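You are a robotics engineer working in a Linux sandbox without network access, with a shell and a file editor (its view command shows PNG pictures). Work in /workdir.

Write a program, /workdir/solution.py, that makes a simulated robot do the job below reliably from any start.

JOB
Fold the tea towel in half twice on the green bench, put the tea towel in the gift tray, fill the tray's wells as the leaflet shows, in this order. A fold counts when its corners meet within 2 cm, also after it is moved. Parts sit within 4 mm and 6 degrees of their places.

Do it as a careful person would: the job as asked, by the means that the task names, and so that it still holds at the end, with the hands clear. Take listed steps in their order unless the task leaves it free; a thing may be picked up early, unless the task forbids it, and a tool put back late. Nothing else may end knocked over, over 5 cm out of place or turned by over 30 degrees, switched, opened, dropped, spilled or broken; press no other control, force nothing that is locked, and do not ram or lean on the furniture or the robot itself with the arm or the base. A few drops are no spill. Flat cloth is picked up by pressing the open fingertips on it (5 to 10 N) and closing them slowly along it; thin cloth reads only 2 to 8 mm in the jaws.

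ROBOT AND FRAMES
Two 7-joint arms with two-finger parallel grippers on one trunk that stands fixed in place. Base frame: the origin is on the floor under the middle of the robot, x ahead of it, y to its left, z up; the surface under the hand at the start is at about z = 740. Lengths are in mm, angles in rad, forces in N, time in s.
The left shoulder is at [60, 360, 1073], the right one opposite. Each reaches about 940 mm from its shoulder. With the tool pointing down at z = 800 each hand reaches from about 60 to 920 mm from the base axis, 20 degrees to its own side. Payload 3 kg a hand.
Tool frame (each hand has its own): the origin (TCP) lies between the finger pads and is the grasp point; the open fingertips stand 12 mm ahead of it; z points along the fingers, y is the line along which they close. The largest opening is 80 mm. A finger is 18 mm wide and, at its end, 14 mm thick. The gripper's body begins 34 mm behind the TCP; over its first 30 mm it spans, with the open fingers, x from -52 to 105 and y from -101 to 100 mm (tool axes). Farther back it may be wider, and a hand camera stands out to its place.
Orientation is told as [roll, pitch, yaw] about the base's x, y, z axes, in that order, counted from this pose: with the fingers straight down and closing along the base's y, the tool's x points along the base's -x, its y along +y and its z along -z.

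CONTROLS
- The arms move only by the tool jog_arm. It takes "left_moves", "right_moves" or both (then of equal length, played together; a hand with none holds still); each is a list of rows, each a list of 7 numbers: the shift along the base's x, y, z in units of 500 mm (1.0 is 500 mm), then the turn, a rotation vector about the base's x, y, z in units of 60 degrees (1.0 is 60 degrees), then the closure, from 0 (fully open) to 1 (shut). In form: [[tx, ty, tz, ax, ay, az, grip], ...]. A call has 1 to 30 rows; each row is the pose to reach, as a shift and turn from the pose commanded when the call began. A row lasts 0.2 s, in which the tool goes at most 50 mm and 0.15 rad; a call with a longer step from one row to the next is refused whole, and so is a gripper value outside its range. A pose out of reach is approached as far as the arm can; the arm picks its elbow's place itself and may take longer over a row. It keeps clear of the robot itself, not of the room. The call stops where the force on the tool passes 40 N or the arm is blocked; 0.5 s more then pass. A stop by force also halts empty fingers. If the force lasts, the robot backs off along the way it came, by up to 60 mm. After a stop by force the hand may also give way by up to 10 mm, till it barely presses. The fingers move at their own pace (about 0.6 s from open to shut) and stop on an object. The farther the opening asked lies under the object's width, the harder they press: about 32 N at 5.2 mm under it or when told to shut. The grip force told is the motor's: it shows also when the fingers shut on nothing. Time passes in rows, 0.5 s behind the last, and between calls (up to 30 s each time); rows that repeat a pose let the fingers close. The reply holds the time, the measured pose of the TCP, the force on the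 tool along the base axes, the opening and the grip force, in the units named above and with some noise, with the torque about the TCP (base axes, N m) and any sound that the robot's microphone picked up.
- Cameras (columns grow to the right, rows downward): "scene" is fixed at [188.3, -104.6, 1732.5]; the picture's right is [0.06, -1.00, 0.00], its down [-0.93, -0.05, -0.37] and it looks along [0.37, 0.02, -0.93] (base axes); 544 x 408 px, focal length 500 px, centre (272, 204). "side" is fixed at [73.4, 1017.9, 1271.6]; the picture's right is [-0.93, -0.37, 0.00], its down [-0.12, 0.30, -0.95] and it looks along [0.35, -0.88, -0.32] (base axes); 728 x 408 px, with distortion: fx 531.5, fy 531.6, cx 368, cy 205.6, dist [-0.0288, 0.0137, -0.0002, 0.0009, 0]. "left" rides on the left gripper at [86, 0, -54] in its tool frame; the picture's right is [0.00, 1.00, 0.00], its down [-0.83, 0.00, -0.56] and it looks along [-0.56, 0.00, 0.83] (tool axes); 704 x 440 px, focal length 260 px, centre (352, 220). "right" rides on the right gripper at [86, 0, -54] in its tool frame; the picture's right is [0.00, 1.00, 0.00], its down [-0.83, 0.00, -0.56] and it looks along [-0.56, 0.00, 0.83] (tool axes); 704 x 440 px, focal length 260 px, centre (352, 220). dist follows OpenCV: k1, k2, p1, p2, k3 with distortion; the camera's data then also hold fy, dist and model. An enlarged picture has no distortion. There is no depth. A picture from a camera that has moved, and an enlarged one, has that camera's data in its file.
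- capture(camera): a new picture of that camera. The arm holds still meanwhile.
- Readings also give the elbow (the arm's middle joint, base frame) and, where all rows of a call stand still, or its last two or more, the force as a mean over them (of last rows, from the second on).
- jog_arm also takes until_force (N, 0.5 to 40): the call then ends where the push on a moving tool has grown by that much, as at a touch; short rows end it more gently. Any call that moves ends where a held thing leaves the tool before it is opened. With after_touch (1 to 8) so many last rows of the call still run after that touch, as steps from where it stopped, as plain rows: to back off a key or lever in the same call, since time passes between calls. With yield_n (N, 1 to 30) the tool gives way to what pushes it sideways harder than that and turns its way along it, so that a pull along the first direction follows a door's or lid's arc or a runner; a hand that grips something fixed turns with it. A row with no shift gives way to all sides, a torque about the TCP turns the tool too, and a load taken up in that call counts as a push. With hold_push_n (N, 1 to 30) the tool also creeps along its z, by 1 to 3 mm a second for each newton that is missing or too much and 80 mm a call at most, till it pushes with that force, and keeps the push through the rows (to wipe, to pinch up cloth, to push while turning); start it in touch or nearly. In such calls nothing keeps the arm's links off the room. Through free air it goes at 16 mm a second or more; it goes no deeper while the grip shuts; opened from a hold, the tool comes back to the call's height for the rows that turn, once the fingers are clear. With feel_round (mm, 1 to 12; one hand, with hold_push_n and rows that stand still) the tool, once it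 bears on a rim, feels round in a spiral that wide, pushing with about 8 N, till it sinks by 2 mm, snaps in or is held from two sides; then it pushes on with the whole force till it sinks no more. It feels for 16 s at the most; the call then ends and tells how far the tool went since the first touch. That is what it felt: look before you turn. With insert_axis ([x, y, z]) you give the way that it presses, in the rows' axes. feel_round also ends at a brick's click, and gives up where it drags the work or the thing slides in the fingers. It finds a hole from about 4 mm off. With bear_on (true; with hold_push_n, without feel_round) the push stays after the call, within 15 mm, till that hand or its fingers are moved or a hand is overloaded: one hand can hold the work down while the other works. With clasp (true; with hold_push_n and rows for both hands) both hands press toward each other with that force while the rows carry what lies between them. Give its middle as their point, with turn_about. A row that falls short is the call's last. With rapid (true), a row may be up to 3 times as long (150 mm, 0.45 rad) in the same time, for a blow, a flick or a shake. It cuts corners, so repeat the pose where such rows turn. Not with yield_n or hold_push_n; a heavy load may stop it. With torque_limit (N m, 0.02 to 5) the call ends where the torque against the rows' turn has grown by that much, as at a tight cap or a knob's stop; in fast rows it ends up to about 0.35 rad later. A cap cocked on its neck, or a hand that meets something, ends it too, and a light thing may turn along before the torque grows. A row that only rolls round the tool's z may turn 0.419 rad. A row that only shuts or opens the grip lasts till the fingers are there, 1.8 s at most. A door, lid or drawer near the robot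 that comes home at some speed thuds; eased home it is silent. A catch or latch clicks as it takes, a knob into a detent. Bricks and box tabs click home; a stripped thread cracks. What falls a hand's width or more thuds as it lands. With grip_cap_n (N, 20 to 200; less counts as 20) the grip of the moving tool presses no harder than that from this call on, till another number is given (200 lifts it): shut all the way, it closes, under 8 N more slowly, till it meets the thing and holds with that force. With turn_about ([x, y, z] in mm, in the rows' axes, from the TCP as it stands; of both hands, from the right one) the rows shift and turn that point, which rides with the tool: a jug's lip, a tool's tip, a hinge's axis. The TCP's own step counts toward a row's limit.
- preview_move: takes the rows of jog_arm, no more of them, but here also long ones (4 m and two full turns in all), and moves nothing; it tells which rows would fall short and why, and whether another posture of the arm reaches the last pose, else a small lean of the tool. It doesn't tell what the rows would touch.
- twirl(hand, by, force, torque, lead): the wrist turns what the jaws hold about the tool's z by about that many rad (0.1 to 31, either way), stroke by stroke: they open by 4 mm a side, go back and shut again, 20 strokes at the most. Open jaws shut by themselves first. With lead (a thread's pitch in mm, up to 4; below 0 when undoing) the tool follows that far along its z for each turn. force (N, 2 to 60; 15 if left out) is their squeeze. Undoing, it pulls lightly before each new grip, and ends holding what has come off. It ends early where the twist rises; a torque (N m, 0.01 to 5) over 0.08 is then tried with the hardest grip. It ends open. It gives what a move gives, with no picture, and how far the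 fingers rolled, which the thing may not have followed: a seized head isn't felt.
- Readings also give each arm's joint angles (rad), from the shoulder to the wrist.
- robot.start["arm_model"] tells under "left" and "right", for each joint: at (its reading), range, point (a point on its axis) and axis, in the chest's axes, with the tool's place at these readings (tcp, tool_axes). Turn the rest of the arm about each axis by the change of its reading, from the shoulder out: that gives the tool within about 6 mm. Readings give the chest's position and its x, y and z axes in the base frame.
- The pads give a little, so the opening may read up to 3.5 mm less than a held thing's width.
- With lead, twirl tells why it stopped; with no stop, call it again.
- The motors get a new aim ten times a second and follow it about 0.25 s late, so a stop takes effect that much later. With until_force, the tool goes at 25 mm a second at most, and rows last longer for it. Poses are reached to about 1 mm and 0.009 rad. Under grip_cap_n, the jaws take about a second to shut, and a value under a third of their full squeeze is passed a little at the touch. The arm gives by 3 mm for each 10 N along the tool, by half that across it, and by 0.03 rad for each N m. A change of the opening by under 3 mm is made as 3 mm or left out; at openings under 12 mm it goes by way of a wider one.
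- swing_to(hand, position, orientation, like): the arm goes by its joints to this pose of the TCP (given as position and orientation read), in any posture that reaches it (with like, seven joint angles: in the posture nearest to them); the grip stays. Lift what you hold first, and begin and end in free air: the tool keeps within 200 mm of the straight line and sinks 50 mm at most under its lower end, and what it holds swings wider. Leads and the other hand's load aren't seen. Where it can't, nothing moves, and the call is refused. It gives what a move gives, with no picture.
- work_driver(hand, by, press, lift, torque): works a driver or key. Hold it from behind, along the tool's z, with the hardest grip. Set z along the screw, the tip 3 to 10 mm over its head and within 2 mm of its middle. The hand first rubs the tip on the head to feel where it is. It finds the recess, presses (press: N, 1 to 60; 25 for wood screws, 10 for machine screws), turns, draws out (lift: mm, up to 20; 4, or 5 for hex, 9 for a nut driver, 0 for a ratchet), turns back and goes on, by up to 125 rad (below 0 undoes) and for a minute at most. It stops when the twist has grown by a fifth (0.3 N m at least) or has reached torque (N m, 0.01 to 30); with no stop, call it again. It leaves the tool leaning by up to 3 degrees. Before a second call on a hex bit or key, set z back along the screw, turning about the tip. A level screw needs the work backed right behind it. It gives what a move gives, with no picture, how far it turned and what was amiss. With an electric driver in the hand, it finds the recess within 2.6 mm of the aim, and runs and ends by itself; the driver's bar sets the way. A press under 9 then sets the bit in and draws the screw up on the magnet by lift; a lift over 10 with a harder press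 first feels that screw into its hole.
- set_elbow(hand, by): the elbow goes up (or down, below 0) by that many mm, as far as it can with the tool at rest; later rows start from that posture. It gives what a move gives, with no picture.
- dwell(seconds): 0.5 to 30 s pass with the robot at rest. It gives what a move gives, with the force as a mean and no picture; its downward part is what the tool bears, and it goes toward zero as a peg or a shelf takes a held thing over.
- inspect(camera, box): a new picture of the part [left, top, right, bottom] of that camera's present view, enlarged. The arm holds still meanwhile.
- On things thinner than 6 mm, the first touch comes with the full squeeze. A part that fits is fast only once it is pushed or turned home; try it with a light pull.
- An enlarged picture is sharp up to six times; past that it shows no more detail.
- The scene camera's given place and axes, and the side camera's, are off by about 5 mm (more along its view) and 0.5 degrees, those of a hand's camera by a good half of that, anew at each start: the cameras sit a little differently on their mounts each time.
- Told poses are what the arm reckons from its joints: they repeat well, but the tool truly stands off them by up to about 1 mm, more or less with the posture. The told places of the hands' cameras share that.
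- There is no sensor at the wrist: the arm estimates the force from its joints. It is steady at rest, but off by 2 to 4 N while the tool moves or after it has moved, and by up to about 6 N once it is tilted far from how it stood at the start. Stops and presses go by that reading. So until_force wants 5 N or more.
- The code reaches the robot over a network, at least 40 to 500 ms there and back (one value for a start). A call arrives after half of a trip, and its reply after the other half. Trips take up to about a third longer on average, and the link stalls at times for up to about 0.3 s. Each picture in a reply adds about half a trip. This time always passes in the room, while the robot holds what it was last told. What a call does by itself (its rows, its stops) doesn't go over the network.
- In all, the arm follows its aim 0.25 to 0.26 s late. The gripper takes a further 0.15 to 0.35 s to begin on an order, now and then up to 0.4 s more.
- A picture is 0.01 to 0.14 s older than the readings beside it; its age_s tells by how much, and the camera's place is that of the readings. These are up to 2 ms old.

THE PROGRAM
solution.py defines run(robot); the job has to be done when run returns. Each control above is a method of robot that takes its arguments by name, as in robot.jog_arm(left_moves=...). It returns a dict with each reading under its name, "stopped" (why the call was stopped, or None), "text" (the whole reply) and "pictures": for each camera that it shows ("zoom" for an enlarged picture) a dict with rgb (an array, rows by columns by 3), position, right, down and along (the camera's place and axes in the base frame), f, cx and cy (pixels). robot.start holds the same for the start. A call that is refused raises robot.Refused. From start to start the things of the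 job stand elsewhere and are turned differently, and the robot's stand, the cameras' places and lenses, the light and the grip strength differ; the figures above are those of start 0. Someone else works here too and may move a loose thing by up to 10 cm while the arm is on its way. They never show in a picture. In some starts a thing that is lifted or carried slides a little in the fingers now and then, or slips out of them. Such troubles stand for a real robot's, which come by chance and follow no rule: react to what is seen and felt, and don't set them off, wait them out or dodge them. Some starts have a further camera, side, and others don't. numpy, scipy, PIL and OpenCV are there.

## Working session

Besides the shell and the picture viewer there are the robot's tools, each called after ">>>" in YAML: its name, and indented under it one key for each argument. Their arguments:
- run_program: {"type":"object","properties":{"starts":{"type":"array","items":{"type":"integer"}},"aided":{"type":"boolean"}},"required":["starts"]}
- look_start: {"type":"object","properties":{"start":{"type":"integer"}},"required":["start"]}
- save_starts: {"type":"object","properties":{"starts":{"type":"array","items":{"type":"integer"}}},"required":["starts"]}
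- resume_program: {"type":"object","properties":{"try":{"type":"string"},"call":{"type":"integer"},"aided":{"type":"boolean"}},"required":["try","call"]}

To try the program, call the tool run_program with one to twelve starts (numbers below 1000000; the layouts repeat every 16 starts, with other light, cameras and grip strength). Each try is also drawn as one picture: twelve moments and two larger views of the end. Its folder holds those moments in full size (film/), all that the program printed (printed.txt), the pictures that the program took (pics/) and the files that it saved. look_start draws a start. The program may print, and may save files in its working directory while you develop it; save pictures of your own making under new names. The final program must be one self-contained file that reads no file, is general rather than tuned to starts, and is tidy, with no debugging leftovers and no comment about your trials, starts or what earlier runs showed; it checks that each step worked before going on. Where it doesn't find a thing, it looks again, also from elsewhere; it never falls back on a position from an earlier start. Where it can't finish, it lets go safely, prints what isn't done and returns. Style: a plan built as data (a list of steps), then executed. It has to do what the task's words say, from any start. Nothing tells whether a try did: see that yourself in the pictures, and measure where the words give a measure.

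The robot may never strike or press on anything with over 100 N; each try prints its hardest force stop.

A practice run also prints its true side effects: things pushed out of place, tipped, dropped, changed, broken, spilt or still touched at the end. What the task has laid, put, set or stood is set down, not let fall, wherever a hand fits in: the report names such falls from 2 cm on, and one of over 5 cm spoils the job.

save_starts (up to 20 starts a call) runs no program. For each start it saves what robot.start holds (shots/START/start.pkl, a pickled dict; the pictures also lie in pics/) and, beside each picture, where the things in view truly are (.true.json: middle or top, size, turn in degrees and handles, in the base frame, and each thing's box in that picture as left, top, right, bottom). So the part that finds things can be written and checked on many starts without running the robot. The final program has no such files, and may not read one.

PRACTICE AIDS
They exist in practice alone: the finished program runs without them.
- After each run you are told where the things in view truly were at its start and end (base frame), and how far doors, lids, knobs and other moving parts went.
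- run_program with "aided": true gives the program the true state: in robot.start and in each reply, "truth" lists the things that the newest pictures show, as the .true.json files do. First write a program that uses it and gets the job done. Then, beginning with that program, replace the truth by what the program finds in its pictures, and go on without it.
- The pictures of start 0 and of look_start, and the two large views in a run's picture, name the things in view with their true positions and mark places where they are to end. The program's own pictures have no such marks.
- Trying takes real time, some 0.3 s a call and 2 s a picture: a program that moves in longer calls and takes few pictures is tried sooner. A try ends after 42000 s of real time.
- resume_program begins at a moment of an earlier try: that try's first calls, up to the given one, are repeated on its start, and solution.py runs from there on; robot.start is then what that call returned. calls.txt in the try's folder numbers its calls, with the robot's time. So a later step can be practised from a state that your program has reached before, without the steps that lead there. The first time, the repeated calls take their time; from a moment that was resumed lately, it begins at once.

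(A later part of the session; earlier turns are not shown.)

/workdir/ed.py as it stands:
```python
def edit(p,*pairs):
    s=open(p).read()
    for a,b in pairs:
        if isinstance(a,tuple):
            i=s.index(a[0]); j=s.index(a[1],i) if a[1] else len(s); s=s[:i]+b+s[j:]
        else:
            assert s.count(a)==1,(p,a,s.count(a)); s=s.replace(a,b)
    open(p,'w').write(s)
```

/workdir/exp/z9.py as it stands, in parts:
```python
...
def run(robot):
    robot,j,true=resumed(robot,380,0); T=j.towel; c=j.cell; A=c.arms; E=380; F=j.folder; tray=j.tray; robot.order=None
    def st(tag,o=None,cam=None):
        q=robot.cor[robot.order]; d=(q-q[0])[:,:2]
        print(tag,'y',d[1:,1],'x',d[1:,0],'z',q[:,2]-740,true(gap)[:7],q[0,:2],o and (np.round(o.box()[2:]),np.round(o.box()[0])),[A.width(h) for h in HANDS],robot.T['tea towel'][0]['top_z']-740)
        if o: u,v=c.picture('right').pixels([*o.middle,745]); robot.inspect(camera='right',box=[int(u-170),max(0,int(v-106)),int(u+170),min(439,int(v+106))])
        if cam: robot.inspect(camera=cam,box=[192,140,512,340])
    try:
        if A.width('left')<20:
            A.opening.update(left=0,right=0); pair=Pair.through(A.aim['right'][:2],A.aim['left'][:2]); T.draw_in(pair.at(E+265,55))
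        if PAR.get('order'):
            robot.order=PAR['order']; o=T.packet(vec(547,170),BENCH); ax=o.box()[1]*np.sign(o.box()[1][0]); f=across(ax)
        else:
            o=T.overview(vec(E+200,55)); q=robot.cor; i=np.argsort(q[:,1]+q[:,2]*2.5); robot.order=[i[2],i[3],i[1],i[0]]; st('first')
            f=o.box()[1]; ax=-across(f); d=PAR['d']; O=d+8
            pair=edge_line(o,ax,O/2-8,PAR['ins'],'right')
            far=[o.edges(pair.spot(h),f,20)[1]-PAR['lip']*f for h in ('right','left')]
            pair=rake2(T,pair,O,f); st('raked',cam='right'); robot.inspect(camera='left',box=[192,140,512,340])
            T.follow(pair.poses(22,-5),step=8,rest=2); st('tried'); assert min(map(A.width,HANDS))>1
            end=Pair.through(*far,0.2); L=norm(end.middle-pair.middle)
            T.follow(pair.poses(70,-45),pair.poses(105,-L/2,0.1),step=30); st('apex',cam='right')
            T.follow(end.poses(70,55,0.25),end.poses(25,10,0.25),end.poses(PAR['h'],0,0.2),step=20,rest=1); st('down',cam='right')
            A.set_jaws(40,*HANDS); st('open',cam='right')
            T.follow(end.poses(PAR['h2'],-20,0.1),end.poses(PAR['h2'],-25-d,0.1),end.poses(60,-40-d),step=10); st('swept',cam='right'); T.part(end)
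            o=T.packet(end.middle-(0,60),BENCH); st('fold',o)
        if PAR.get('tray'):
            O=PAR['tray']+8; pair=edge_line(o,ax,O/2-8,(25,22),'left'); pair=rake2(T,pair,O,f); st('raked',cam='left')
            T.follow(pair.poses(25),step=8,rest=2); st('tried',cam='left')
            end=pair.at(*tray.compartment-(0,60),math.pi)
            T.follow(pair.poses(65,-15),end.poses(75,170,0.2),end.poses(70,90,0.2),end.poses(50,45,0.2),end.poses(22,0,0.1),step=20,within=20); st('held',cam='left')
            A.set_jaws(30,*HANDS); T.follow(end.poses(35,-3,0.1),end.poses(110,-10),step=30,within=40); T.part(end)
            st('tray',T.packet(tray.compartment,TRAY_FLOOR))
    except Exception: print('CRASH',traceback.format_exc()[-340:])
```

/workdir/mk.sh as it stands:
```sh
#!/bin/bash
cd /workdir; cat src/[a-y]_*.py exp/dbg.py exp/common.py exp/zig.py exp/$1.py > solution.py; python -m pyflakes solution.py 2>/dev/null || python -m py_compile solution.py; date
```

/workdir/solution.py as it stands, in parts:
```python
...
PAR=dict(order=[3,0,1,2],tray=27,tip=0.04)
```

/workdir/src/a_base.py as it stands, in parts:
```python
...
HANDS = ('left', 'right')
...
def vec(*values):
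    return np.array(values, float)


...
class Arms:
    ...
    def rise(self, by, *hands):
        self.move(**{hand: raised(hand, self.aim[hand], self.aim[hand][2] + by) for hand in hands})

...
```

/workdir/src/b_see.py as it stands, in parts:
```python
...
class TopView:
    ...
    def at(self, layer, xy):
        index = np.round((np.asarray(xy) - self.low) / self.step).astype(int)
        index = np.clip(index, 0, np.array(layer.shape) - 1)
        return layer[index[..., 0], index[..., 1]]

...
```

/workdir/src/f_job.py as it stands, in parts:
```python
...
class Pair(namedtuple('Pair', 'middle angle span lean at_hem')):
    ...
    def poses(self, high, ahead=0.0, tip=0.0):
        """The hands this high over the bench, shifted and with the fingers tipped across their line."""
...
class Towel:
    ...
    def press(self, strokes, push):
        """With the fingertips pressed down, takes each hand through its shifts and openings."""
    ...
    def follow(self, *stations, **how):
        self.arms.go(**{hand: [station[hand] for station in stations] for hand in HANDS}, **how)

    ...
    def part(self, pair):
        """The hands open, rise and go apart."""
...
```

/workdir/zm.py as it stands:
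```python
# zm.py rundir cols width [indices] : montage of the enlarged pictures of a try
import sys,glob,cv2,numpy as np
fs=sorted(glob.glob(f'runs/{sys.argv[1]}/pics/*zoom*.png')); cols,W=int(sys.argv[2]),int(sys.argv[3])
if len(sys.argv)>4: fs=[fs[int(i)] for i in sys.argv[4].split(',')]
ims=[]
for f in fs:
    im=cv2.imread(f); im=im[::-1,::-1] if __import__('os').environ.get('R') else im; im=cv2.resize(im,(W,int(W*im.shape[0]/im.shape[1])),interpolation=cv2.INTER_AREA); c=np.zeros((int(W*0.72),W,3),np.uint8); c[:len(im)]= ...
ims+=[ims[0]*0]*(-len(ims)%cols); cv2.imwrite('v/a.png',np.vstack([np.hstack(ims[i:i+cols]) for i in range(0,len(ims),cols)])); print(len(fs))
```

```bash
cd /workdir; sed -n 108,360p src/f_job.py
```

```text
        if lean > 0.22:
            yaw = nearest_turn(angle_of(-side), easy)
        else:
            yaw = nearest_turn(angle_of(side), easy - np.clip(turn / 2, -0.85, 0.85), math.pi)
        return pose(pinch.spot, TOUCH + 5 + 7 * lean, yaw, side * lean)

    def touch_down(self, hands):
        """Sinks slowly until the fingertips bear on the bench or on a pile of cloth."""
        aims = self.arms.aim
        while hands:
            stopped = self.arms.move(step=1, options={'until_force': 14},
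                                     **{hand: at_height(aims[hand], TOUCH - 1 + 7 * norm(aims[hand][4:])) for hand in hands})
            others = [hand for hand in hands if stopped and hand not in stopped]
            hands = others if len(others) < len(hands) else []

    def press(self, strokes, push):
        """With the fingertips pressed down, takes each hand through its shifts and openings."""
        self.touch_down(list(strokes))
        rows = {}
        for hand, stroke in strokes.items():
            start = self.arms.aim[hand]
            rows[hand] = [(start, self.arms.opening[hand])] * 2
            rows[hand] += [(shifted(start, *shift), opening) for shift, opening in stroke]
        return self.arms.jog(rows, hold_push_n=push)

    def pleat(self, hands):
        """Closes the fingers along the cloth, so that it rises between them."""
        self.gathered.update({hand: self.arms.opening[hand] for hand in hands})
        if self.press({hand: [(vec(0, 0), self.gathered[hand] * part) for part in np.linspace(0.8, 0, 5)]
                       for hand in hands}, 9.0):
            self.arms.set_jaws(0, *hands)

    def unpleat(self, slides):
        """Presses the pleats down and strokes them open while the hands slide so far; then rises."""
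        self.press({hand: [(slide * part, self.gathered[hand] * part) for part in np.linspace(0.2, 1, 5)]
                    for hand, slide in slides.items()}, 8.0)
        self.arms.rise(50, *slides)

    def take_hold(self, hands, least=TWO_SHEETS, lift=22.0):
        """Pleats the cloth and tries the hold with a small lift; a hand with too little tries again, wider."""
        arms, stances = self.arms, dict(self.arms.aim)
        for attempt in range(3):
            if attempt:
                arms.opening.update({hand: min(80.0, self.gathered[hand] + 10) for hand in hands})
                arms.move(step=5, rest=1, **{hand: stances[hand] for hand in hands})
            self.pleat(hands)
            arms.move(step=8, rest=2, **{hand: at_height(arms.aim[hand], TOUCH + lift) for hand in hands})
            hands = [hand for hand in hands if arms.width(hand) < least]
            if not hands:
                return
        raise Trouble('the towel does not come between the fingers')

    def rake(self, hand, inwards):
        """One finger pins the layers down while the other pushes their fold up against it."""
        opening = self.arms.opening[hand]
        stroke = [(inwards * closed / 2, opening - closed) for closed in np.arange(4, opening - 7, 4.0)]
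        self.press({hand: stroke + [(stroke[-1][0], 0)] * 2}, 9.0)
        self.arms.move(step=8, rest=2, opening=0, **{hand: at_height(self.arms.aim[hand], TOUCH + 22)})
        if self.arms.width(hand) < FOUR_SHEETS:
            raise Trouble('the fold is not between the fingers')

    def scoop(self, hand, y, pile):
        """One finger turns up the hems that overhang the bench; the other closes on them over the pile."""
        near = self.cell.near
        lean = np.interp(near, [240, 320], [0.285, 0.36])       # less where the robot's stand is close
        closing, deep = vec(math.cos(lean), math.sin(lean)), pile - 80 * math.sin(lean)

        def row(out, high, opening):
            x, z = vec(near - out, BENCH + high) + opening / 2 * closing + 12 * across(closing)
            return pose((x, y), z, -OUTWARDS[hand][1] * math.pi / 2, (lean, 0)), opening

        way = (38, deep, 80), (7, deep, 80), (7, 6, 80), (2, 9, 24), (-2, 8, 0)
        self.cell.travel(opening=80, **{hand: row(*way[0])[0]})
        for start, end in itertools.pairwise(way):
            if self.arms.jog({hand: [row(*point) for point in np.linspace(start, end, 8)[1:]] + [row(*end)]}):
                raise Trouble('the hand met something at the hem')
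        if self.arms.width(hand) < TWO_SHEETS:
            raise Trouble('the hems are not between the fingers')

    def pinch(self, pinches, rise=0.0):
        """Pinches the cloth up; tells for each hand the yaw that has it leading inwards."""
        stances, yaws = {}, {}
        for hand, pinch in pinches.items():
            turn = nearest_turn(angle_of(-OUTWARDS[hand]) - angle_of(pinch.lead), 0)
            stances[hand] = shifted(self.stance(hand, pinch, turn), dz=rise if pinch.on_cloth else 0)
            easy = easy_yaw(hand, self.middle + OUTWARDS[hand] * LONG / 2)
            yaws[hand] = np.clip(stances[hand][3] + turn, easy - WRIST_TRAVEL + 0.5, easy + WRIST_TRAVEL - 0.5)
            self.arms.opening[hand] = pinch.opening
        self.cell.travel(**stances)
        pressed = [hand for hand, pinch in pinches.items() if pinch.on_cloth]
        if pressed:
            self.take_hold(pressed)
        for hand in pinches.keys() - pressed:
            self.arms.move(step=1, **{hand: shifted(stances[hand], dz=-3.7)})
            self.arms.set_jaws(0, hand)
            self.gathered[hand] = 45.0
        if not all(TWO_SHEETS < self.arms.width(hand) < 20 for hand in pinches):
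            raise Trouble('the towel is not between the fingers')
        return yaws

    def check_hold(self, *hands):
        for hand in hands:
            if not self.arms.holds(hand):
                raise Trouble(f'the towel has slipped out of the {hand} hand')

    def let_go(self, *hands):
        """Opens just above the bench and rises."""
        arms = self.arms
        hands = [hand for hand in hands if arms.opening[hand] < 80]
        if hands:
            arms.move(**{hand: at_height(arms.aim[hand], max(arms.aim[hand][2], TOUCH + 7)) for hand in hands})
            arms.set_jaws(80, *hands)
            arms.rise(50, *hands)

    # -- carrying it by its tips

    def lift(self, starts):
        self.arms.raise_elbows(*starts)
        rises = {}
        for hand, start in starts.items():
            here = self.arms.aim[hand]
            rises[hand] = airborne(hand, here[:2], (here[2] + start[2]) / 2, here[3])
        self.arms.go(step=40, rest=2, within=25, **{hand: [rises[hand], starts[hand]] for hand in starts})
        self.check_hold(*starts)

    def path(self, hand, end, way, length, drag):
        """The poses that lay hanging cloth of this length behind the hand."""
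        profile = [(length + drag, length + 15), (length, length - 30), (length / 2, length / 2 - 18),
                   (35, 24), (0, 10)]
        return [airborne(hand, end[:2] - way * back, TOUCH + high, end[3]) for back, high in profile]

    def path_over_edge(self, hand, end):
        """The poses that let the towel down in front of the bench and draw it in over the edge."""
        near = self.cell.near
        profile = [(max(near, 330), SHORT), (near - 33, SHORT), (near - 33, SHORT - 90), (near + 30, 130),
                   (near + 130, 70), (end[0] - 35, 24), (end[0], 10)]
        return [airborne(hand, (x, end[1]), TOUCH + high, end[3]) for x, high in profile]

    def lay(self, hand, end, way, length, drag):
        """Lifts the towel clear and lays it, moving along way, until the hand is at end."""
        path = self.path(hand, end, way, length, drag)
        self.lift({hand: path[0]})
        self.arms.untwist(hand)
        self.arms.go(step=30, **{hand: path[1:]})
        self.check_hold(hand)

    def stretch_and_lay(self, yaws, way, inset, longest):
        """Pulls the hanging towel taut between the hands and lays it across the bench; tells their span."""
        arms = self.arms
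        span = np.clip(norm(arms.aim['left'][:2] - arms.aim['right'][:2]) - 15, 300, longest - 15)
        end, drag = vec(self.hems[way], self.right_y) + inset, min(50, 72 - inset[0])
        ends = {'right': pose(end, 0, yaws['right']), 'left': pose(end + (0, span), 0, yaws['left'])}
        path = self.path_over_edge if way > 0 else functools.partial(self.path, way=vec(way, 0), length=SHORT - 20, drag=drag)
        self.lift({hand: path(hand, end)[0] for hand, end in ends.items()})
        arms.move(step=10, options={'until_force': 5.5}, left=shifted(arms.aim['left'], dy=longest - span))
        self.check_hold(*HANDS)
        taut = arms.aim['left'][1] - arms.aim['right'][1]
        ends['left'][1] = ends['right'][1] + 0.96 * taut
        arms.go(step=30, within=20, **{hand: path(hand, end) for hand, end in ends.items()})
        self.check_hold(*HANDS)
        return taut

    def put_down(self):
        """Lays whatever the hands still hold on the free part of the bench and lets go."""
        arms = self.arms
        held = [hand for hand in HANDS if arms.holds(hand) and arms.aim[hand][2] > TOUCH + 130]
        self.let_go(*(hand for hand in HANDS if not arms.holds(hand) or arms.aim[hand][2] < TOUCH + 30))
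        if len(held) == 2:
            middle = (arms.aim['left'][:2] + arms.aim['right'][:2]) / 2
            ends = {hand: arms.aim[hand][:2] - middle + (self.middle[0], max(middle[1], self.right_y + 130))
                    for hand in HANDS}
            arms.move(step=30, **{hand: [airborne(hand, ends[hand], z, arms.aim[hand][3])
                                         for z in (max(arms.aim[hand][2], 1000), TOUCH + 22)] for hand in HANDS})
        elif held:
            hand = held[0]
            self.cell.rest(HANDS[hand == 'left'])
            end = pose(self.middle + OUTWARDS[hand] * 160, 0, arms.aim[hand][3])
            start = airborne(hand, self.middle - OUTWARDS[hand] * 60, TOUCH + 420, end[3])
            arms.move(step=30, **{hand: [airborne(hand, arms.aim[hand][:2], start[2], end[3]), start,
                                         airborne(hand, end[:2], TOUCH + 20, end[3])]})
        if any(arms.holds(hand) and arms.aim[hand][2] > TOUCH + 45 for hand in HANDS):
            arms.move(step=30, **{hand: airborne(hand, arms.aim[hand][:2], TOUCH + 40, arms.aim[hand][3])
                                  for hand in HANDS if arms.holds(hand)})
        self.let_go(*HANDS)

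    # -- carrying it by a line across it

    def follow(self, *stations, **how):
        self.arms.go(**{hand: [station[hand] for station in stations] for hand in HANDS}, **how)

    def come_down(self, pair, opening):
        """From apart to where the hands all but touch the cloth."""
        self.cell.travel(opening=opening, **pair.apart(220).poses(200))
        self.follow(pair.poses(100), pair.poses(20), pair.poses(8), rest=1)

    def part(self, pair):
        """The hands open, rise and go apart."""
        self.arms.opening.update(left=80.0, right=80.0)
        ends = pair.apart(330).poses(250)
        self.arms.move(**ends)
        for hand in HANDS:
            if norm(self.arms.aim[hand][:3] - ends[hand][:3]) > 40:
                self.arms.swing(hand, ends[hand])

    def over_the_edge(self, pair, y, length):
        """Lets the cloth hang down in front of the bench, whose edge smooths it as it is drawn in."""
        edge = pair.at(self.cell.near, y)
        turning = pair.at(max(pair.middle[0], 500), (pair.middle[1] + 2 * y) / 3, pair.angle / 2 + math.pi / 4)
        self.follow(pair.poses(100), turning.poses(length + 30), edge.poses(length + 30, -33, -0.3),
                    step=35, rest=3, within=25)
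        self.check_hold(*HANDS)
        self.follow(edge.poses(length - 40, -33, -0.4), edge.poses(55, 10, -0.4), edge.poses(40, 50, -0.4), within=25)

    def draw_in(self, *way):
        """Drags the cloth along the way and lets go low over the bench."""
        def station(pair, high, ahead=0.0):
            return pair.poses(high, ahead, -0.4 * math.sin(pair.angle))

        end = way[-1]
        self.follow(*(station(pair, 35) for pair in way[:-1]), station(end, 35, -40), station(end, 17), step=25)
        self.check_hold(*HANDS)
        self.arms.set_jaws(40, *HANDS)
        self.follow(*(station(end, high, 35 * math.sin(end.angle)) for high in (26, 90)), step=30, within=40)
        self.part(end)


class Spreader:
    """Opens the heap out between the hands, then lays it afresh and turns it over until it is flat."""

    FLAP = 80.0         # of the hem that is left lying on top when the towel is turned over

    def __init__(self, towel):
        self.towel, self.cell, self.arms = towel, towel.cell, towel.arms
        self.choices = np.random.default_rng(0)

    def spread(self, passes=45, done=()):
        towel, done, troubles = self.towel, list(done), 0
        for _ in range(passes):
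            outline = towel.find()
            if outline.lies_flat() and norm(outline.middle - towel.middle) < 90:
                return outline
            move = self.next_move(outline, done, troubles)
            try:
                move(outline, troubles)
                done, troubles = [] if move in (self.shake_out, self.open_out) else [*done, move], 0
            except Trouble as trouble:
                print(f'While spreading the towel: {trouble}.')
                troubles += 1
                towel.put_down()
                self.cell.rest(*HANDS)
        raise Trouble('the towel does not come to lie flat')

    def next_move(self, outline, done, troubles):
```

```bash
cd /workdir; cat exp/common.py exp/w1.py; cat rs.sh pv.sh lg.sh; tail -3 solution.py
```

```text
def spy_views(robot,t):
    views=[]; pic=t.cell.picture; last={}
    def picture(h): last['p']=pic(h); return last['p']
    t.cell.picture=picture
    def keep(o,tag):
        p=last['p']; m=o.box()[0]; v=TopView(p,m-(200,265),m+(200,265),step=2.0)
        at=(p.pixels(np.dstack([v.xy,np.full(v.xy.shape[:2],742)]))-0.5).clip(-9999,9999).astype(np.float32)
        im=np.clip(cv2.remap(np.ascontiguousarray(p.rgb),at,None,cv2.INTER_LINEAR)*1.2,0,255).astype(np.uint8)[:200,:265].copy()
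        if robot.cor is not None:
            for c in robot.cor: i=(c[:2]-v.low)/2; cv2.circle(im,(int(i[1]),int(i[0])),3,(255,0,0),-1)
        im=np.ascontiguousarray(im[::-1,::-1]); cv2.putText(im,f'#{robot.n} {tag}',(3,12),0,0.42,(255,255,0)); views.append(im)
        cv2.imwrite('views.png',np.hstack(views)[...,::-1])
    return keep
class Enough(BaseException): pass
def flat(robot):
    c=robot.cor; i=np.argsort(c[:,0]); n=c[i[:2]][np.argsort(c[i[:2],1])]; f=c[i[2:]][np.argsort(c[i[2:],1])]; d=lambda a,b:norm((a-b)[:2])
    return f"N{450-d(*n):.0f} F{450-d(*f):.0f} R{320-d(n[0],f[0]):.0f} L{320-d(n[1],f[1]):.0f} z{(np.r_[n[:,2],f[:,2]]-741).astype(int).tolist()}".replace(', ',',')
def gap(robot):
    c=robot.cor; d=np.sort(np.linalg.norm(c[:,None]-c[None],axis=-1)[np.triu_indices(4,1)])
    if d[-1]>200: o=c[np.argsort(c[:,1])]; return f"GAPS {d[0]:.0f} {d[1]:.0f} "+' '.join(str((q[np.argmax(q[:,2])]-q[np.argmin(q[:,2])]).round().astype(int).tolist()) for q in (o[:2],o[2:])).replace(', ',',')
    o=c[np.argsort(c[:,2])]; return f"GAP {d[-1]:.0f} "+str((o-vec(*c.mean(0)[:2],740)).round().astype(int).tolist()).replace(', ',',')
def hook(obj,name,before=None,after=None):
    f=getattr(obj,name)
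    def g(*a,**k):
        if before: before(*a,**k)
        r=f(*a,**k)
        if after: after(r,*a,**k)
        return r
    setattr(obj,name,g)
def spied(robot,cap=1e9):
    """development only: logs the steps against the truth"""
    robot=Spy(robot); global print
    print=lambda *a:(robot.log.write(f'## #{robot.n} {robot.t:.0f}s '+' '.join(str(x) for x in a).replace('\n','').replace('array','')+'\n'),robot.log.flush())
    np.set_printoptions(precision=1,suppress=True); S={'last':'start'}
    def keep(t,o,tag):
        S['keep'](o,tag)
    def init(r,t,*a): S['keep']=spy_views(robot,t)
    hook(Towel,'__init__',after=init)
    true=lambda f:f(robot) if robot.cor is not None else ''
    def found(o,t):
        _,_,L,W=o.box(); print(f"{S['last']} {L:.0f}x{W:.0f} a{o.area/1440:.0f} k{max(o.fill(c,30) for c in o.corners()):.1f}".replace(', ',','),true(flat),'FLAT'*bool(o.lies_flat())); keep(t,o,S['last'])
        if robot.t>cap: raise Enough
    hook(Towel,'find',after=found)
    for n in 'open_out','turn_over','lay_afresh','shake_out','smooth','open_dog_ears': hook(Spreader,n,before=lambda *a,n=n:S.update(last=n))
    hook(Spreader,'draw_diagonal',after=lambda r,*a:print(f' diag {r:.0f}'))
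    def sized(j,fold,*a):
        S['last']=fold.split()[-1 if 'tray' in fold else 1]; o=j.outline; m,ax,L,W=o.box(); ax=ax*np.sign(ax[0]); ln=lambda p,d:round(norm(np.subtract(*o.edges(p,d,20))))
        try: more='' if 'first' in fold else f"w{ln(m-85*ax,across(ax))},{ln(m+85*ax,across(ax))} l{ln(m+55*across(ax),ax)},{ln(m-55*across(ax),ax)}"
        except Trouble: more='?'
        print(S['last'],f'{L:.0f}x{W:.0f}',more,true(gap),np.round(m-j.relief.tray.compartment) if 'tray' in fold else ''); keep(j.towel,j.outline,S['last'])
    hook(Job,'check_size',before=sized)
    hook(Towel,'over_the_edge',before=lambda t,*a:print(' pleats',[t.arms.width(h) for h in HANDS]))
    hook(Towel,'stretch_and_lay',before=lambda t,*a:print(' pleats',[t.arms.width(h) for h in HANDS]))
    hook(Towel,'take_hold',after=lambda r,t,h,*a,**k:print(' gath',[round(t.gathered[x]) for x in h]))
    hook(Packer,'lower',after=lambda r,k,*a:print(f' lower {k.errand.part.kind.name} {r:.1f} up{k.errand.way[:,2].max()-k.errand.pick[2]:.0f}'))
    hook(Packer,'survey',after=lambda r,k:len(r.parts)==4 or print('survey only',[p.kind.name for p in r.parts]))
    return robot,S,true
def resumed(robot,near,by,cap=1e9):
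    robot,S,true=spied(robot,cap); j=Job(robot); c=j.cell; c.near,c.left_edge,c.right_edge=near,by+640,by-640; c.arms.opening.update(left=80,right=80)
    T=Tray.__new__(Tray); T.strip=vec(near+170,by-382); T.along=vec(1,0); T.compartment=T.strip+(0,139); T.wells=[T.strip+(1.5-i)*WELL_PITCH*T.along for i in range(4)]
    j.tray=T; j.towel=Towel(c,T); j.spreader,j.folder=Spreader(j.towel),Folder(j.towel)
    return robot,j,true
SIDE56=None
def side(robot,xyz,half,cam=None):
    d=cam or SIDE56; v=np.asarray(xyz,float)-d['position']; z=v@d['along']; u=d['cx']+d['f']*(v@d['right'])/z; w=d['cy']+d['f']*(v@d['down'])/z; h=d['f']*half/z
    try: robot.inspect(camera='side',box=[max(0,int(u-h*1.4)),max(0,int(w-h)),min(727,int(u+h*1.4)),min(407,int(w+h))])
    except robot.Refused as e: print('side',e)
def rel(robot,T,tag):
    """corners in the frame of the hands: ahead of their line, and outwards of the nearer / left hand"""
    l,r=(T.arms.measured(h)[:2] for h in HANDS); u=unit(l-r); c=robot.cor; wide=norm(l-r)>250
    out=[[(q[:2]-l)@-across(u),max((q[:2]-l)@u,(r-q[:2])@u) if wide else (q[:2]-l)@u,q[2]-740] for q in c]
    print(' ',tag,str(np.round(out).astype(int).tolist()).replace(', ',','),'top',int(robot.T['tea towel'][0]['top_z']-740))
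def watch(robot):
    hook(Towel,'land',before=lambda t,*a:rel(robot,t,'pleated'),after=lambda r,t,*a:rel(robot,t,'landed'))
    hook(Towel,'check_hold',before=lambda t,*a:rel(robot,t,'held'))
real_run=run
def run(robot):
    robot,S,true=spied(robot,PAR.get('cap',1300))
    hook(Towel,'rake',after=lambda r,t,h,*a:print(' rake',[t.arms.width(h) for h in HANDS],round(t.cell.near)))
    def zoomed(o,t,xy,floor):
        u,v=t.cell.picture('right').pixels([*o.corner(unit(vec(-1,1)))+(25,-25),floor+4])
        with contextlib.suppress(robot.Refused): robot.inspect(camera='right',box=[int(u-88),max(0,int(v-55)),int(u+88),min(439,int(v+55))])
    hook(Towel,'packet',after=zoomed)
    def again(r,j):
        if robot.t<PAR.get('again',0): raise Trouble('again')
    act=PLAN[6].action
    PLAN[6]=PLAN[6]._replace(action=lambda j:again(act(j),j))
    try: real_run(robot)
    except Enough: print('enough')
    except Exception: print('CRASH',traceback.format_exc()[-600:])
#!/bin/bash
# rs.sh : the marked lines of the newest try
cd /workdir; d=$(ls -d runs/*_start* | sort | tail -1); grep '^##' $d/log.txt | sed -E 's/^## #[0-9]+ [0-9]+s +//; s/\. +/ /g; s/ +/ /g; s/\.\]/]/g' | grep -v -E '^(gath|pleats)' | cut -c1-${W:-220}; R=${R:-} python zm.py ${d#runs/} ${1:-5} ${2:-310} >/dev/null 2>&1; date +%T
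#!/bin/bash
cd /workdir; ./mk.sh $1 >/dev/null; echo "$2" >> solution.py
#!/bin/bash
# lg.sh run [starts...]
cd /workdir; r=$1; shift; ds=$(ls -d runs/${r}_start*); [ $# -gt 0 ] && ds=$(for s in "$@"; do echo runs/${r}_start$s; done)
for d in $ds; do echo "= ${d##*start}"; grep '^##' $d/log.txt | cut -c4-${W:-150} | sed -e 's/While spreading the towel: /! /; s/the towel //; s/lay_afresh/LAY/; s/turn_over/TURN/; s/open_out/OPEN/' | awk '/ diag /{d=d" d"$4;next} / pleats \[/{d=d" p"$4$5;next} / gath /{d=d" g"$4$5;next} {sub(/ [0-9]+s/,"");print $0 d; d=""}'; done
            st('tray',T.packet(tray.compartment,TRAY_FLOOR))
    except Exception: print('CRASH',traceback.format_exc()[-340:])
PAR=dict(order=[3,0,1,2],tray=27,tip=0.04)
```

>>> resume_program:
  try: "138_start56"
  call: 271
  aided: true

```text
start 56: the program ran to its end; ended at 687 s after 19 calls; force stops 0; side effects: none; picture: runs/139_start56/film.png
truly, at the start (base frame, mm): tea towel middle [589.0, 253.0, 759.0], its own corners [[551.0, 177.0, 741.0], [627.0, 156.0, 741.0], [574.0, 331.0, 741.0], [508.0, 360.0, 741.0]], 26% lying open; green bench top [745.0, 0.0, 740.0], turned 90.0 degrees; gift tray top [550.0, -243.0, 744.0], turned 90.0 degrees; copper cup middle [661.0, -60.0, 770.0], turned 137.0 degrees; copper cup middle [758.0, -225.0, 770.0], turned -139.0 degrees; tea tin middle [805.0, -10.0, 775.0], turned 116.0 degrees; pocket flask middle [778.0, -418.0, 820.0], turned 134.0 degrees; gift tray middle [550.0, -280.0, 757.0], turned -90.0 degrees; gift leaflet middle [988.0, -21.0, 873.0], turned -88.0 degrees
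truly, at the end (base frame, mm): tea towel middle [543.0, -239.0, 749.0], its own corners [[437.0, -161.0, 747.0], [442.0, -158.0, 747.0], [425.0, -178.0, 753.0], [438.0, -161.0, 745.0]], 27% lying open; green bench top [745.0, 0.0, 740.0], turned 90.0 degrees; gift tray top [551.0, -252.0, 744.0], turned 91.0 degrees; copper cup middle [560.0, -566.0, 770.0], turned 139.0 degrees; copper cup middle [758.0, -225.0, 770.0], turned -139.0 degrees; tea tin middle [650.0, -567.0, 775.0], turned 118.0 degrees; pocket flask middle [440.0, -567.0, 820.0], turned 133.0 degrees; gift tray middle [552.0, -289.0, 757.0], turned -89.0 degrees
```

```bash
cd /workdir; ./rs.sh 4 370
```

```text
raked y [ -1 12 -16] x [-1 4 -3] z [ 1 3 2 24] GAP 36 [423 245] None [8.7, 6.8] 29.0
tried y [ -1 12 -22] x [ 0 5 -5] z [ 1 3 2 25] GAP 42 [424 247] None [7.2, 3.8] 39.0
held y [ 1 4 -17] x [ -1 3 -13] z [ 5 7 7 14] GAP 27 [ 438 -161] None [7.2, 3.8] 38.0
tray y [ 0 3 -17] x [ -1 4 -13] z [ 5 7 7 13] GAP 27 [ 438 -161] (([246., 178]), ([ 544., -232])) [79.4, 80.2] 34.0
02:13:04
```

View /workdir/v/a.png

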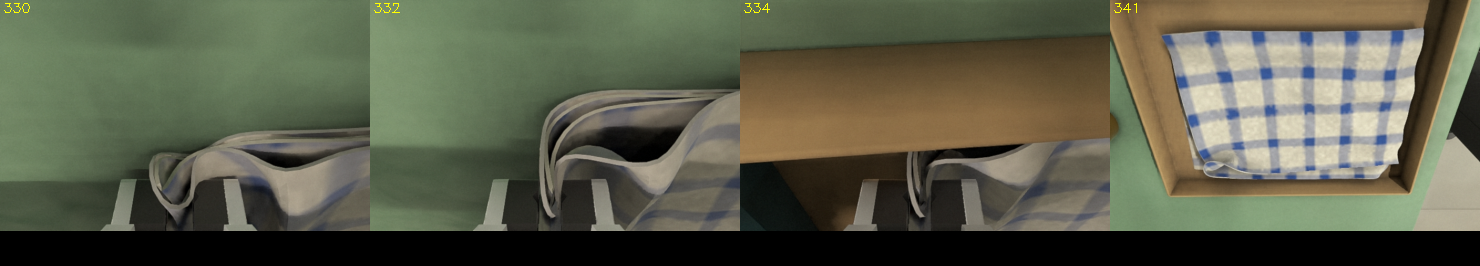

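```bash
cd /workdir; grep '^##' runs/138_start56/log.txt | cut -c1-170; python zm.py 138_start56 4 400 >/dev/null 2>&1; cat zm.py | head -30; cat exp/dbg.py
```

```text
## #2 600s first y [  -1. -318. -325.] x [1. 4. 1.] z [ 1.  3. 17.  1.] GAPS 2  [431. 216.] None [80.2, 80.2] 17.0
## #7 621s raked y [  -1. -294. -290.] x [ 0. 15.  5.] z [ 1.  3. 20.  1.] GAPS 2  [433. 212.] None [6.5, 6.5] 21.0
## #10 623s tried y [  -1. -289. -288.] x [ 0. 13.  8.] z [ 1.  3. 39. 12.] GAPS 2  [433. 212.] None [2.7, 6.1] 39.0
## #11 625s apex y [  -1. -167. -164.] x [ 0. 12.  8.] z [  1.   3. 120.  96.] GAPS 2  [433. 212.] None [2.7, 6.1] 121.0
## #13 628s down y [ -2. -37. -41.] x [-1. 11.  7.] z [ 1.  5. 29.  8.] GAP 48  [435. 214.] None [2.3, 6.1] 29.0
## #15 634s open y [ -1. -10. -51.] x [-1. 10.  8.] z [ 1.  4. 39. 25.] GAP 57  [434. 214.] None [40.3, 40.3] 39.0
## #17 638s swept y [-2. 11. -1.] x [0. 5. 4.] z [ 1.  3.  3. 24.] GAP 24  [430. 243.] None [40.3, 40.3] 26.0
## #22 647s fold y [-2. 11. -1.] x [0. 5. 4.] z [ 1.  3.  3. 24.] GAP 24  [430. 243.] (([244., 174.]), ([547., 190.])) [80.2, 80.2] 26.0
## #29 662s raked y [-1. 14. -2.] x [0. 6. 8.] z [ 1.  2.  4. 26.] GAP 27  [416. 240.] None [11.4, 8.7] 28.0
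## #31 671s held y [  0.   0. -21.] x [ 0.  9. -5.] z [11. 13. 22. 17.] GAP 26  [ 447. -152.] None [10.6, 4.6] 44.0
## #36 681s tray y [  0.   0. -20.] x [ 0.  9. -5.] z [11. 12. 22. 16.] GAP 25  [ 447. -152.] (([239., 181.]), ([ 554., -230.])) [79.4, 80.2] 32.0
# zm.py rundir cols width [indices] : montage of the enlarged pictures of a try
import sys,glob,cv2,numpy as np
fs=sorted(glob.glob(f'runs/{sys.argv[1]}/pics/*zoom*.png')); cols,W=int(sys.argv[2]),int(sys.argv[3])
if len(sys.argv)>4: fs=[fs[int(i)] for i in sys.argv[4].split(',')]
ims=[]
for f in fs:
    im=cv2.imread(f); im=im[::-1,::-1] if __import__('os').environ.get('R') else im; im=cv2.resize(im,(W,int(W*im.shape[0]/im.shape[1])),interpolation=cv2.INTER_AREA); c=np.zeros((int(W*0.72),W,3),np.uint8); c[:len(im)]=im[:len(c)]; cv2.putText(c,f.split('/')[-1][:3],(3,12),0,0.45,(0,255,255)); ims.append(c)
ims+=[ims[0]*0]*(-len(ims)%cols); cv2.imwrite('v/a.png',np.vstack([np.hstack(ims[i:i+cols]) for i in range(0,len(ims),cols)])); print(len(fs))

import traceback
class Spy:
    """development only: logs every call"""
    def __init__(s,robot):
        s.r=robot; s.Refused=robot.Refused; s.t=0; s.start=robot.start; s.n=0; s.log=open('log.txt','w'); s.cor=None; s.T={}; s.note(robot.start,'start')
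    def note(s,l,name):
        f=lambda v:'['+' '.join(f'{x:.0f}' for x in v)+']'
        st=[x.name for x in traceback.extract_stack()[4:-2] if x.name not in('jog','move','go','call','run','picture','<lambda>','g','real_run')]
        t=f"{s.n} {name} {'>'.join(st[-3:])}"
        s.t=l.get('time',s.t)
        if 'time' in l: t+=f" t={l['time']:.0f} {l['stopped'] or ''}"+''.join(f" | {h[0]} {f(l[h+'_position'])} F{f(l[h+'_ft_force'])} w{l[h+'_width']} J{','.join(f'{x:.1f}' for x in np.array(l[h+'_joint angles'])[[0,1,2,4,6]])}" for h in ('left','right'))
        if 'out of reach' in l.get('text',''): t+=' REACH '+' '.join(x for x in l['text'].split('\n') if 'out of reach' in x)[:200]
        tt={}
        for th in l.get('truth',[]) or []:
            tt.setdefault(th['name'],[]).append(th)
            if th['name']=='tea towel':
                c=np.array(th['own_corners'])
                if s.cor is None or np.abs(c-s.cor).max()>1: t+='\n      '+' '.join(f(x) for x in c)+f" open {th['lies_open']} top {th['top_z']}"
                s.cor=c; s.open=th['lies_open']
        s.T.update(tt)
        s.log.write(t+'\n'); s.log.flush()
    def __getattr__(s,name):
        def call(**k):
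            s.n+=1; l=getattr(s.r,name)(**k); s.note(l,name); return l
        return call
    def say(s,tag):
        c=s.cor
        t=f"#{s.n} {tag} open {s.open} z{c[:,2].astype(int)-740} sides {[round(norm(c[i]-c[(i+1)%4])) for i in range(4)]} diag {round(norm(c[0]-c[2]))} {round(norm(c[1]-c[3]))}"
        print(t); s.log.write(t+'\n'); s.log.flush()
```

View /workdir/v/a.png

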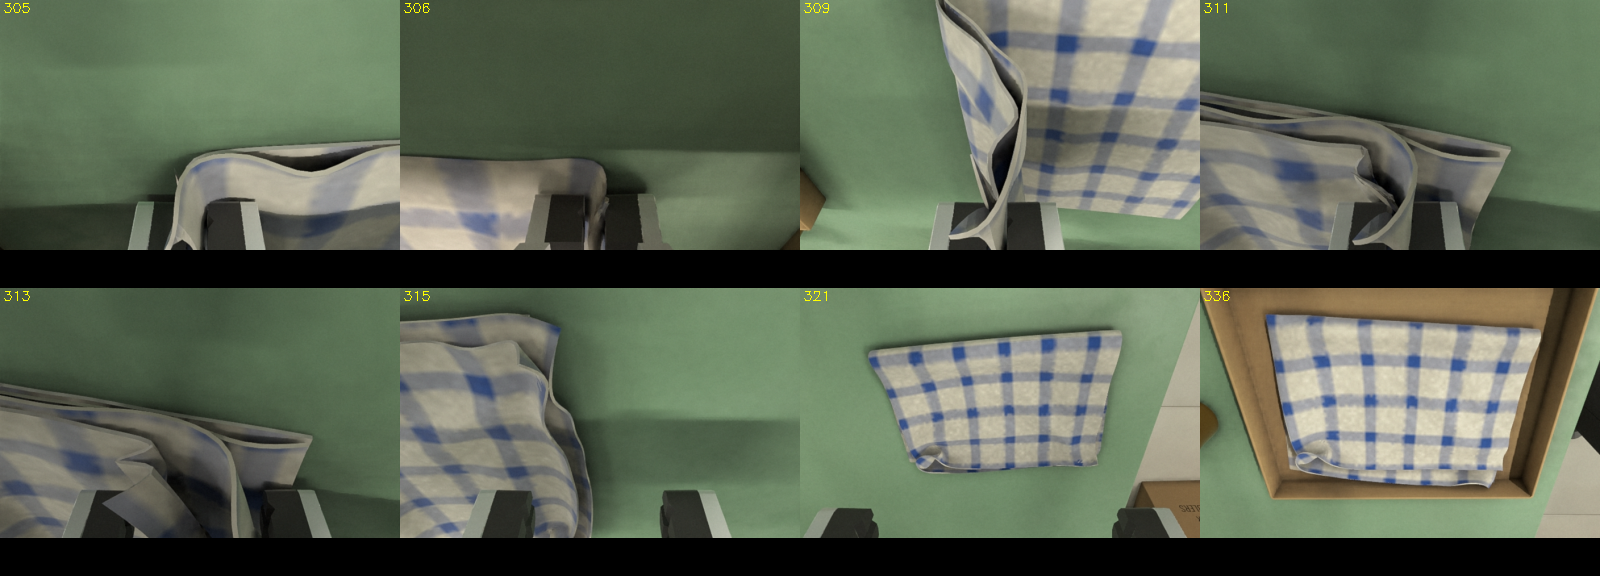

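```bash
cd /workdir; grep -v '^##' runs/139_start56/log.txt | sed -E 's/ J[-0-9.,]+//g' | cut -c1-170 | sed -n 6,26p; python - <<'E'
import json,glob
for f in sorted(glob.glob('runs/139_start56/pics/*.true.json'))[:20]:
    for t in json.load(open(f)):
        if t['name']=='gift tray': print(f[-25:],t.get('top'),t.get('middle'))
E
ls runs/139_start56/film | head -30
```

```text
4 jog_arm rake2>come_down>follow t=657  | l [458 104 761] F[2 -1 2] w35.0 | r [650 122 761] F[2 0 0] w35.3
5 jog_arm rake2>follow t=658  | l [459 105 761] F[1 -1 -0] w35.0 | r [650 122 761] F[1 0 1] w35.3
6 jog_arm rake2>press>touch_down t=660  | l [458 104 757] F[2 0 11] w35.3 | r [650 122 757] F[-2 -0 11] w35.7
7 jog_arm rake2>press t=668  | l [457 118 757] F[1 -0 10] w8.7 | r [648 137 755] F[3 0 8] w6.8
      [422 244 743] [427 257 742] [420 229 764] [423 245 741] open 0.24 top 769.0
8 inspect st
9 jog_arm follow t=670  | l [457 120 777] F[1 0 -2] w7.2 | r [648 136 777] F[1 -0 1] w3.8
      [424 246 743] [429 259 742] [419 225 765] [424 247 741] open 0.24 top 779.0
10 inspect st
11 jog_arm follow t=676  | l [453 -301 774] F[1 -0 0] w7.2 | r [646 -303 774] F[2 2 2] w3.8
      [437 -160 747] [441 -157 747] [425 -178 754] [438 -161 745] open 0.24 top 778.0
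12 inspect st
13 jog_arm set_jaws t=677  | l [453 -302 774] F[1 -1 0] w30.4 | r [646 -303 774] F[2 2 2] w29.6
14 jog_arm follow t=679  | l [453 -312 862] F[0 -1 0] w30.4 | r [646 -314 862] F[2 -2 0] w29.6
15 jog_arm part t=681  | l [446 -172 1001] F[0 -0 -1] w79.4 | r [652 -433 1002] F[2 1 1] w80.2
16 jog_arm packet>travel t=686  | l [380 661 1080] F[0 1 -0] w79.4 | r [549 -283 965] F[1 1 2] w80.2
17 capture packet>outline
18 capture st
19 inspect st
00_594s.png
01_594s.png
02_628s.png
03_628s.png
04_628s.png
05_628s.png
06_668s.png
07_668s.png
08_668s.png
09_668s.png
10_687s.png
11_687s.png
```

```bash
cd /workdir; ls runs/137_start56 runs/137_start56/pics | head -20; python - <<'E'
from ed import edit
edit('exp/z9.py',
("robot.T['tea towel'][0]['top_z']-740)","robot.T['tea towel'][0]['top_z']-740,[t['top'][1] for t in robot.T.get('gift tray',[]) if 'top' in t])"),
("def run(robot):","""def unrake(T,pair,f,O,floor=0,push=8):
    A=T.arms; A.opening.update(left=0,right=0); T.follow(pair.poses(60),pair.poses(20+floor),pair.poses(10+floor),rest=1)
    T.press({h:[(f*O/2*k,O*k) for k in np.linspace(0,1,11)[2:]] for h in HANDS},push); A.rise(50,*HANDS)
def run(robot):"""),
("""T.follow(end.poses(70,55,0.25),end.poses(25,10,0.25),end.poses(PAR['h'],0,0.2),step=20,rest=1); st('down',cam='right')""",
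 """T.follow(end.poses(70,45,0.3),end.poses(PAR['h'],0,0.35),step=20,rest=1); st('down',cam='right')"""),
("""T.follow(end.poses(PAR['h2'],-20,0.1),end.poses(PAR['h2'],-25-d,0.1),end.poses(60,-40-d),step=10); st('swept',cam='right'); T.part(end)""",
 """T.follow(end.poses(PAR['h2'],-20,0.3),end.poses(PAR['h2'],-25-d,0.2),end.poses(60,-30-d),step=10); st('swept',cam='right')
            unrake(T,end.at(*end.middle-(45-PAR['lip'])*f,end.angle),f,50); st('ironed',cam='right'); T.part(end)"""),
("""T.follow(end.poses(35,-3,0.1),end.poses(110,-10),step=30,within=40); T.part(end)""",
 """T.follow(end.poses(35,-3,0.1),end.poses(70,-3),step=30,within=40); st('free',cam='left')
            unrake(T,end.at(*end.middle+(0,95),end.angle),vec(0,1),44,4); T.part(end)"""))
E
./pv.sh z9 "PAR=dict(d=30,ins=(20,22),lip=28,h=25,h2=17,tray=27,tip=0.06)"
```

```text
runs/137_start56:
calls.txt
film
film.png
log.txt
pics
printed.txt
solution.py

runs/137_start56/pics:
296_right.json
296_right.png
301_zoom.json
301_zoom.png
304_zoom.json
304_zoom.png
307_zoom.json
307_zoom.png
309_zoom.json
309_zoom.png
```

>>> resume_program:
  try: "137_start56"
  call: 249
  aided: true

```text
start 56: the program ran to its end; ended at 622 s after 10 calls; force stops 1, the hardest at 40 N; side effects: gt towel is still touched; picture: runs/140_start56/film.png
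truly, at the start (base frame, mm): tea towel middle [589.0, 253.0, 759.0], its own corners [[551.0, 177.0, 741.0], [627.0, 156.0, 741.0], [574.0, 331.0, 741.0], [508.0, 360.0, 741.0]], 26% lying open; green bench top [745.0, 0.0, 740.0], turned 90.0 degrees; gift tray top [550.0, -243.0, 744.0], turned 90.0 degrees; copper cup middle [661.0, -60.0, 770.0], turned 137.0 degrees; copper cup middle [758.0, -225.0, 770.0], turned -139.0 degrees; tea tin middle [805.0, -10.0, 775.0], turned 116.0 degrees; pocket flask middle [778.0, -418.0, 820.0], turned 134.0 degrees; gift tray middle [550.0, -280.0, 757.0], turned -90.0 degrees; gift leaflet middle [988.0, -21.0, 873.0], turned -88.0 degrees
truly, at the end (base frame, mm): tea towel middle [537.0, 47.0, 743.0], its own corners [[426.0, 203.0, 742.0], [440.0, -82.0, 780.0], [431.0, -82.0, 760.0], [432.0, 210.0, 741.0]], 49% lying open; green bench top [745.0, 0.0, 740.0], turned 90.0 degrees; gift tray top [551.0, -252.0, 744.0], turned 90.0 degrees; copper cup middle [560.0, -566.0, 770.0], turned 139.0 degrees; copper cup middle [758.0, -225.0, 770.0], turned -139.0 degrees; tea tin middle [650.0, -567.0, 775.0], turned 118.0 degrees; pocket flask middle [440.0, -567.0, 820.0], turned 133.0 degrees; gift tray middle [551.0, -289.0, 757.0], turned -90.0 degrees; gift leaflet middle [988.0, -21.0, 873.0], turned -88.0 degrees
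```

```bash
cd /workdir; ./rs.sh 5 320
```

```text
first y [ -1 -318 -325] x [1 4 1] z [ 1 3 17 1] GAPS 2 [431 216] None [80.2, 80.2] 17.0 [-243.0]
raked y [ -7 -296 -295] x [-6 11 2] z [ 1 2 21 1] GAPS 9 [432 210] None [5.7, 2.7] 21.0 [-252.0]
tried y [ -7 -292 -292] x [-6 8 -1] z [ 1 2 40 20] GAPS 9 [432 210] None [0.0, 2.3] 40.0 [-252.0]
CRASH Traceback (most recent call last): File "solution.py", line 1836, in run T.follow(pair.poses(22,-5),step=8,rest=2); st('tried'); assert min(map(A.width,HANDS))>1 ^^^^^^^^^^^^^^^^^^^^^^^^^AssertionError
02:16:56
```

View /workdir/v/a.png

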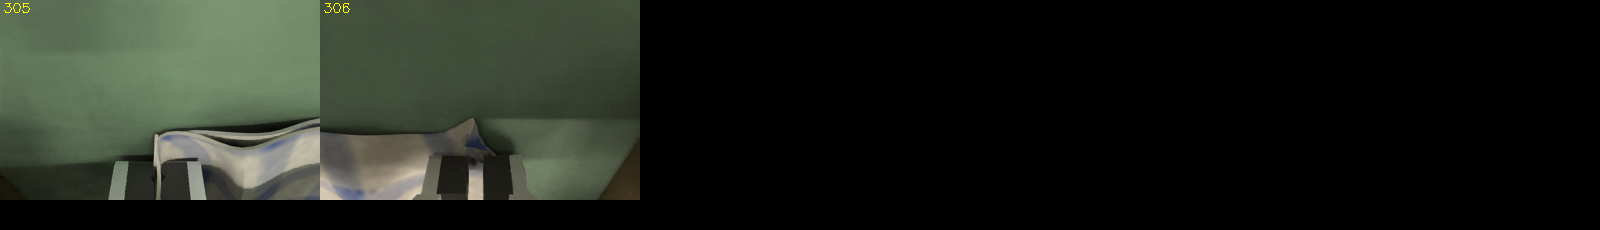

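```bash
cd /workdir; for r in 140 138; do grep -v '^##' runs/${r}_start56/log.txt | sed -E 's/ J[-0-9.,]+//g' | grep -v '^   ' | cut -c1-220 | sed -n 4,9p; done; python -c "
import cv2,glob,numpy as np
fs=sorted(glob.glob('runs/140_start56/film/*.png')); print(fs[-1]); im=cv2.imread(fs[-1]); print(im.shape); cv2.imwrite('v/a.png',im)"
```

```text
3 jog_arm rake2>come_down>travel t=605  | l [614 -17 953] F[1 -0 2] w38.4 | r [477 -188 952] F[1 1 -1] w37.6
4 jog_arm rake2>come_down>follow t=608  | l [639 -102 761] F[-1 -0 -0] w38.4 | r [453 -102 761] F[1 2 2] w37.6
5 jog_arm rake2>follow t=609 stopped in row 1 (right hand): the force on the tool passed its limit at 40 N (the readings are from after the stop); the commanded pose is now the measured one | l [638 -103 761] F[1 -0 1] w
6 jog_arm rake2>press>touch_down t=612  | l [638 -102 754] F[1 -0 3] w38.4 | r [453 -102 756] F[0 1 7] w37.6
7 jog_arm rake2>press t=620  | l [637 -89 755] F[-0 -1 9] w5.7 | r [455 -86 756] F[5 -0 10] w2.7
8 inspect st
3 jog_arm rake2>come_down>travel t=605  | l [616 -10 954] F[1 -1 1] w50.2 | r [480 -183 953] F[1 0 1] w50.2
4 jog_arm rake2>come_down>follow t=608  | l [636 -96 761] F[0 -0 0] w50.2 | r [459 -96 761] F[0 2 3] w49.8
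5 jog_arm rake2>follow t=610  | l [637 -97 762] F[1 -1 1] w50.2 | r [459 -96 760] F[2 0 2] w50.2
6 jog_arm rake2>press>touch_down t=612  | l [637 -96 754] F[2 0 4] w49.8 | r [459 -96 755] F[-0 0 8] w50.2
7 jog_arm rake2>press t=621  | l [636 -77 754] F[-2 -1 10] w6.5 | r [460 -74 756] F[2 -1 10] w6.5
8 inspect st
runs/140_start56/film/11_622s.png
(400, 640, 3)
```

View /workdir/v/a.png

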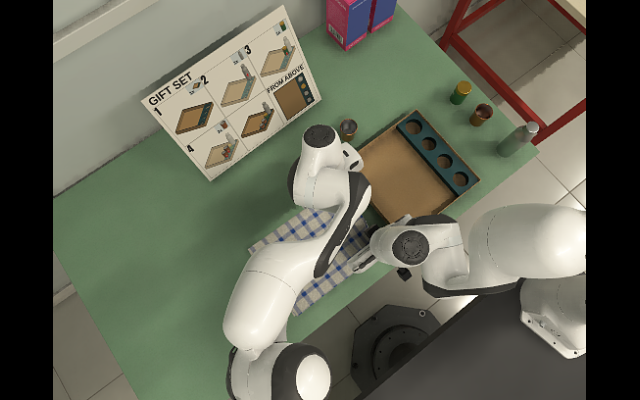

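```bash
cd /workdir; sed -i 's/pair.at(E+265,55)/pair.at(E+250,80)/; s/T.overview(vec(E+200,55))/T.overview(vec(E+200,80))/' exp/z9.py; ./pv.sh z9 "PAR=dict(d=30,ins=(20,22),lip=28,h=25,h2=17,tray=27,tip=0.05)"
```

```text
(no output)
```

>>> resume_program:
  try: "137_start56"
  call: 244
  aided: true

```text
start 56: the program ran to its end; ended at 702 s after 56 calls; force stops 0; side effects: none; picture: runs/141_start56/film.png
truly, at the start (base frame, mm): tea towel middle [589.0, 253.0, 759.0], its own corners [[551.0, 177.0, 741.0], [627.0, 156.0, 741.0], [574.0, 331.0, 741.0], [508.0, 360.0, 741.0]], 26% lying open; green bench top [745.0, 0.0, 740.0], turned 90.0 degrees; gift tray top [550.0, -243.0, 744.0], turned 90.0 degrees; copper cup middle [661.0, -60.0, 770.0], turned 137.0 degrees; copper cup middle [758.0, -225.0, 770.0], turned -139.0 degrees; tea tin middle [805.0, -10.0, 775.0], turned 116.0 degrees; pocket flask middle [778.0, -418.0, 820.0], turned 134.0 degrees; gift tray middle [550.0, -280.0, 757.0], turned -90.0 degrees; gift leaflet middle [988.0, -21.0, 873.0], turned -88.0 degrees
truly, at the end (base frame, mm): tea towel middle [546.0, -220.0, 748.0], its own corners [[428.0, -154.0, 746.0], [441.0, -145.0, 745.0], [442.0, -160.0, 753.0], [429.0, -152.0, 745.0]], 26% lying open; green bench top [745.0, 0.0, 740.0], turned 90.0 degrees; gift tray top [550.0, -239.0, 744.0], turned 90.0 degrees; copper cup middle [765.0, -233.0, 770.0], turned -137.0 degrees; pocket flask middle [440.0, -567.0, 820.0], turned 133.0 degrees; gift tray middle [550.0, -276.0, 757.0], turned -90.0 degrees
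```

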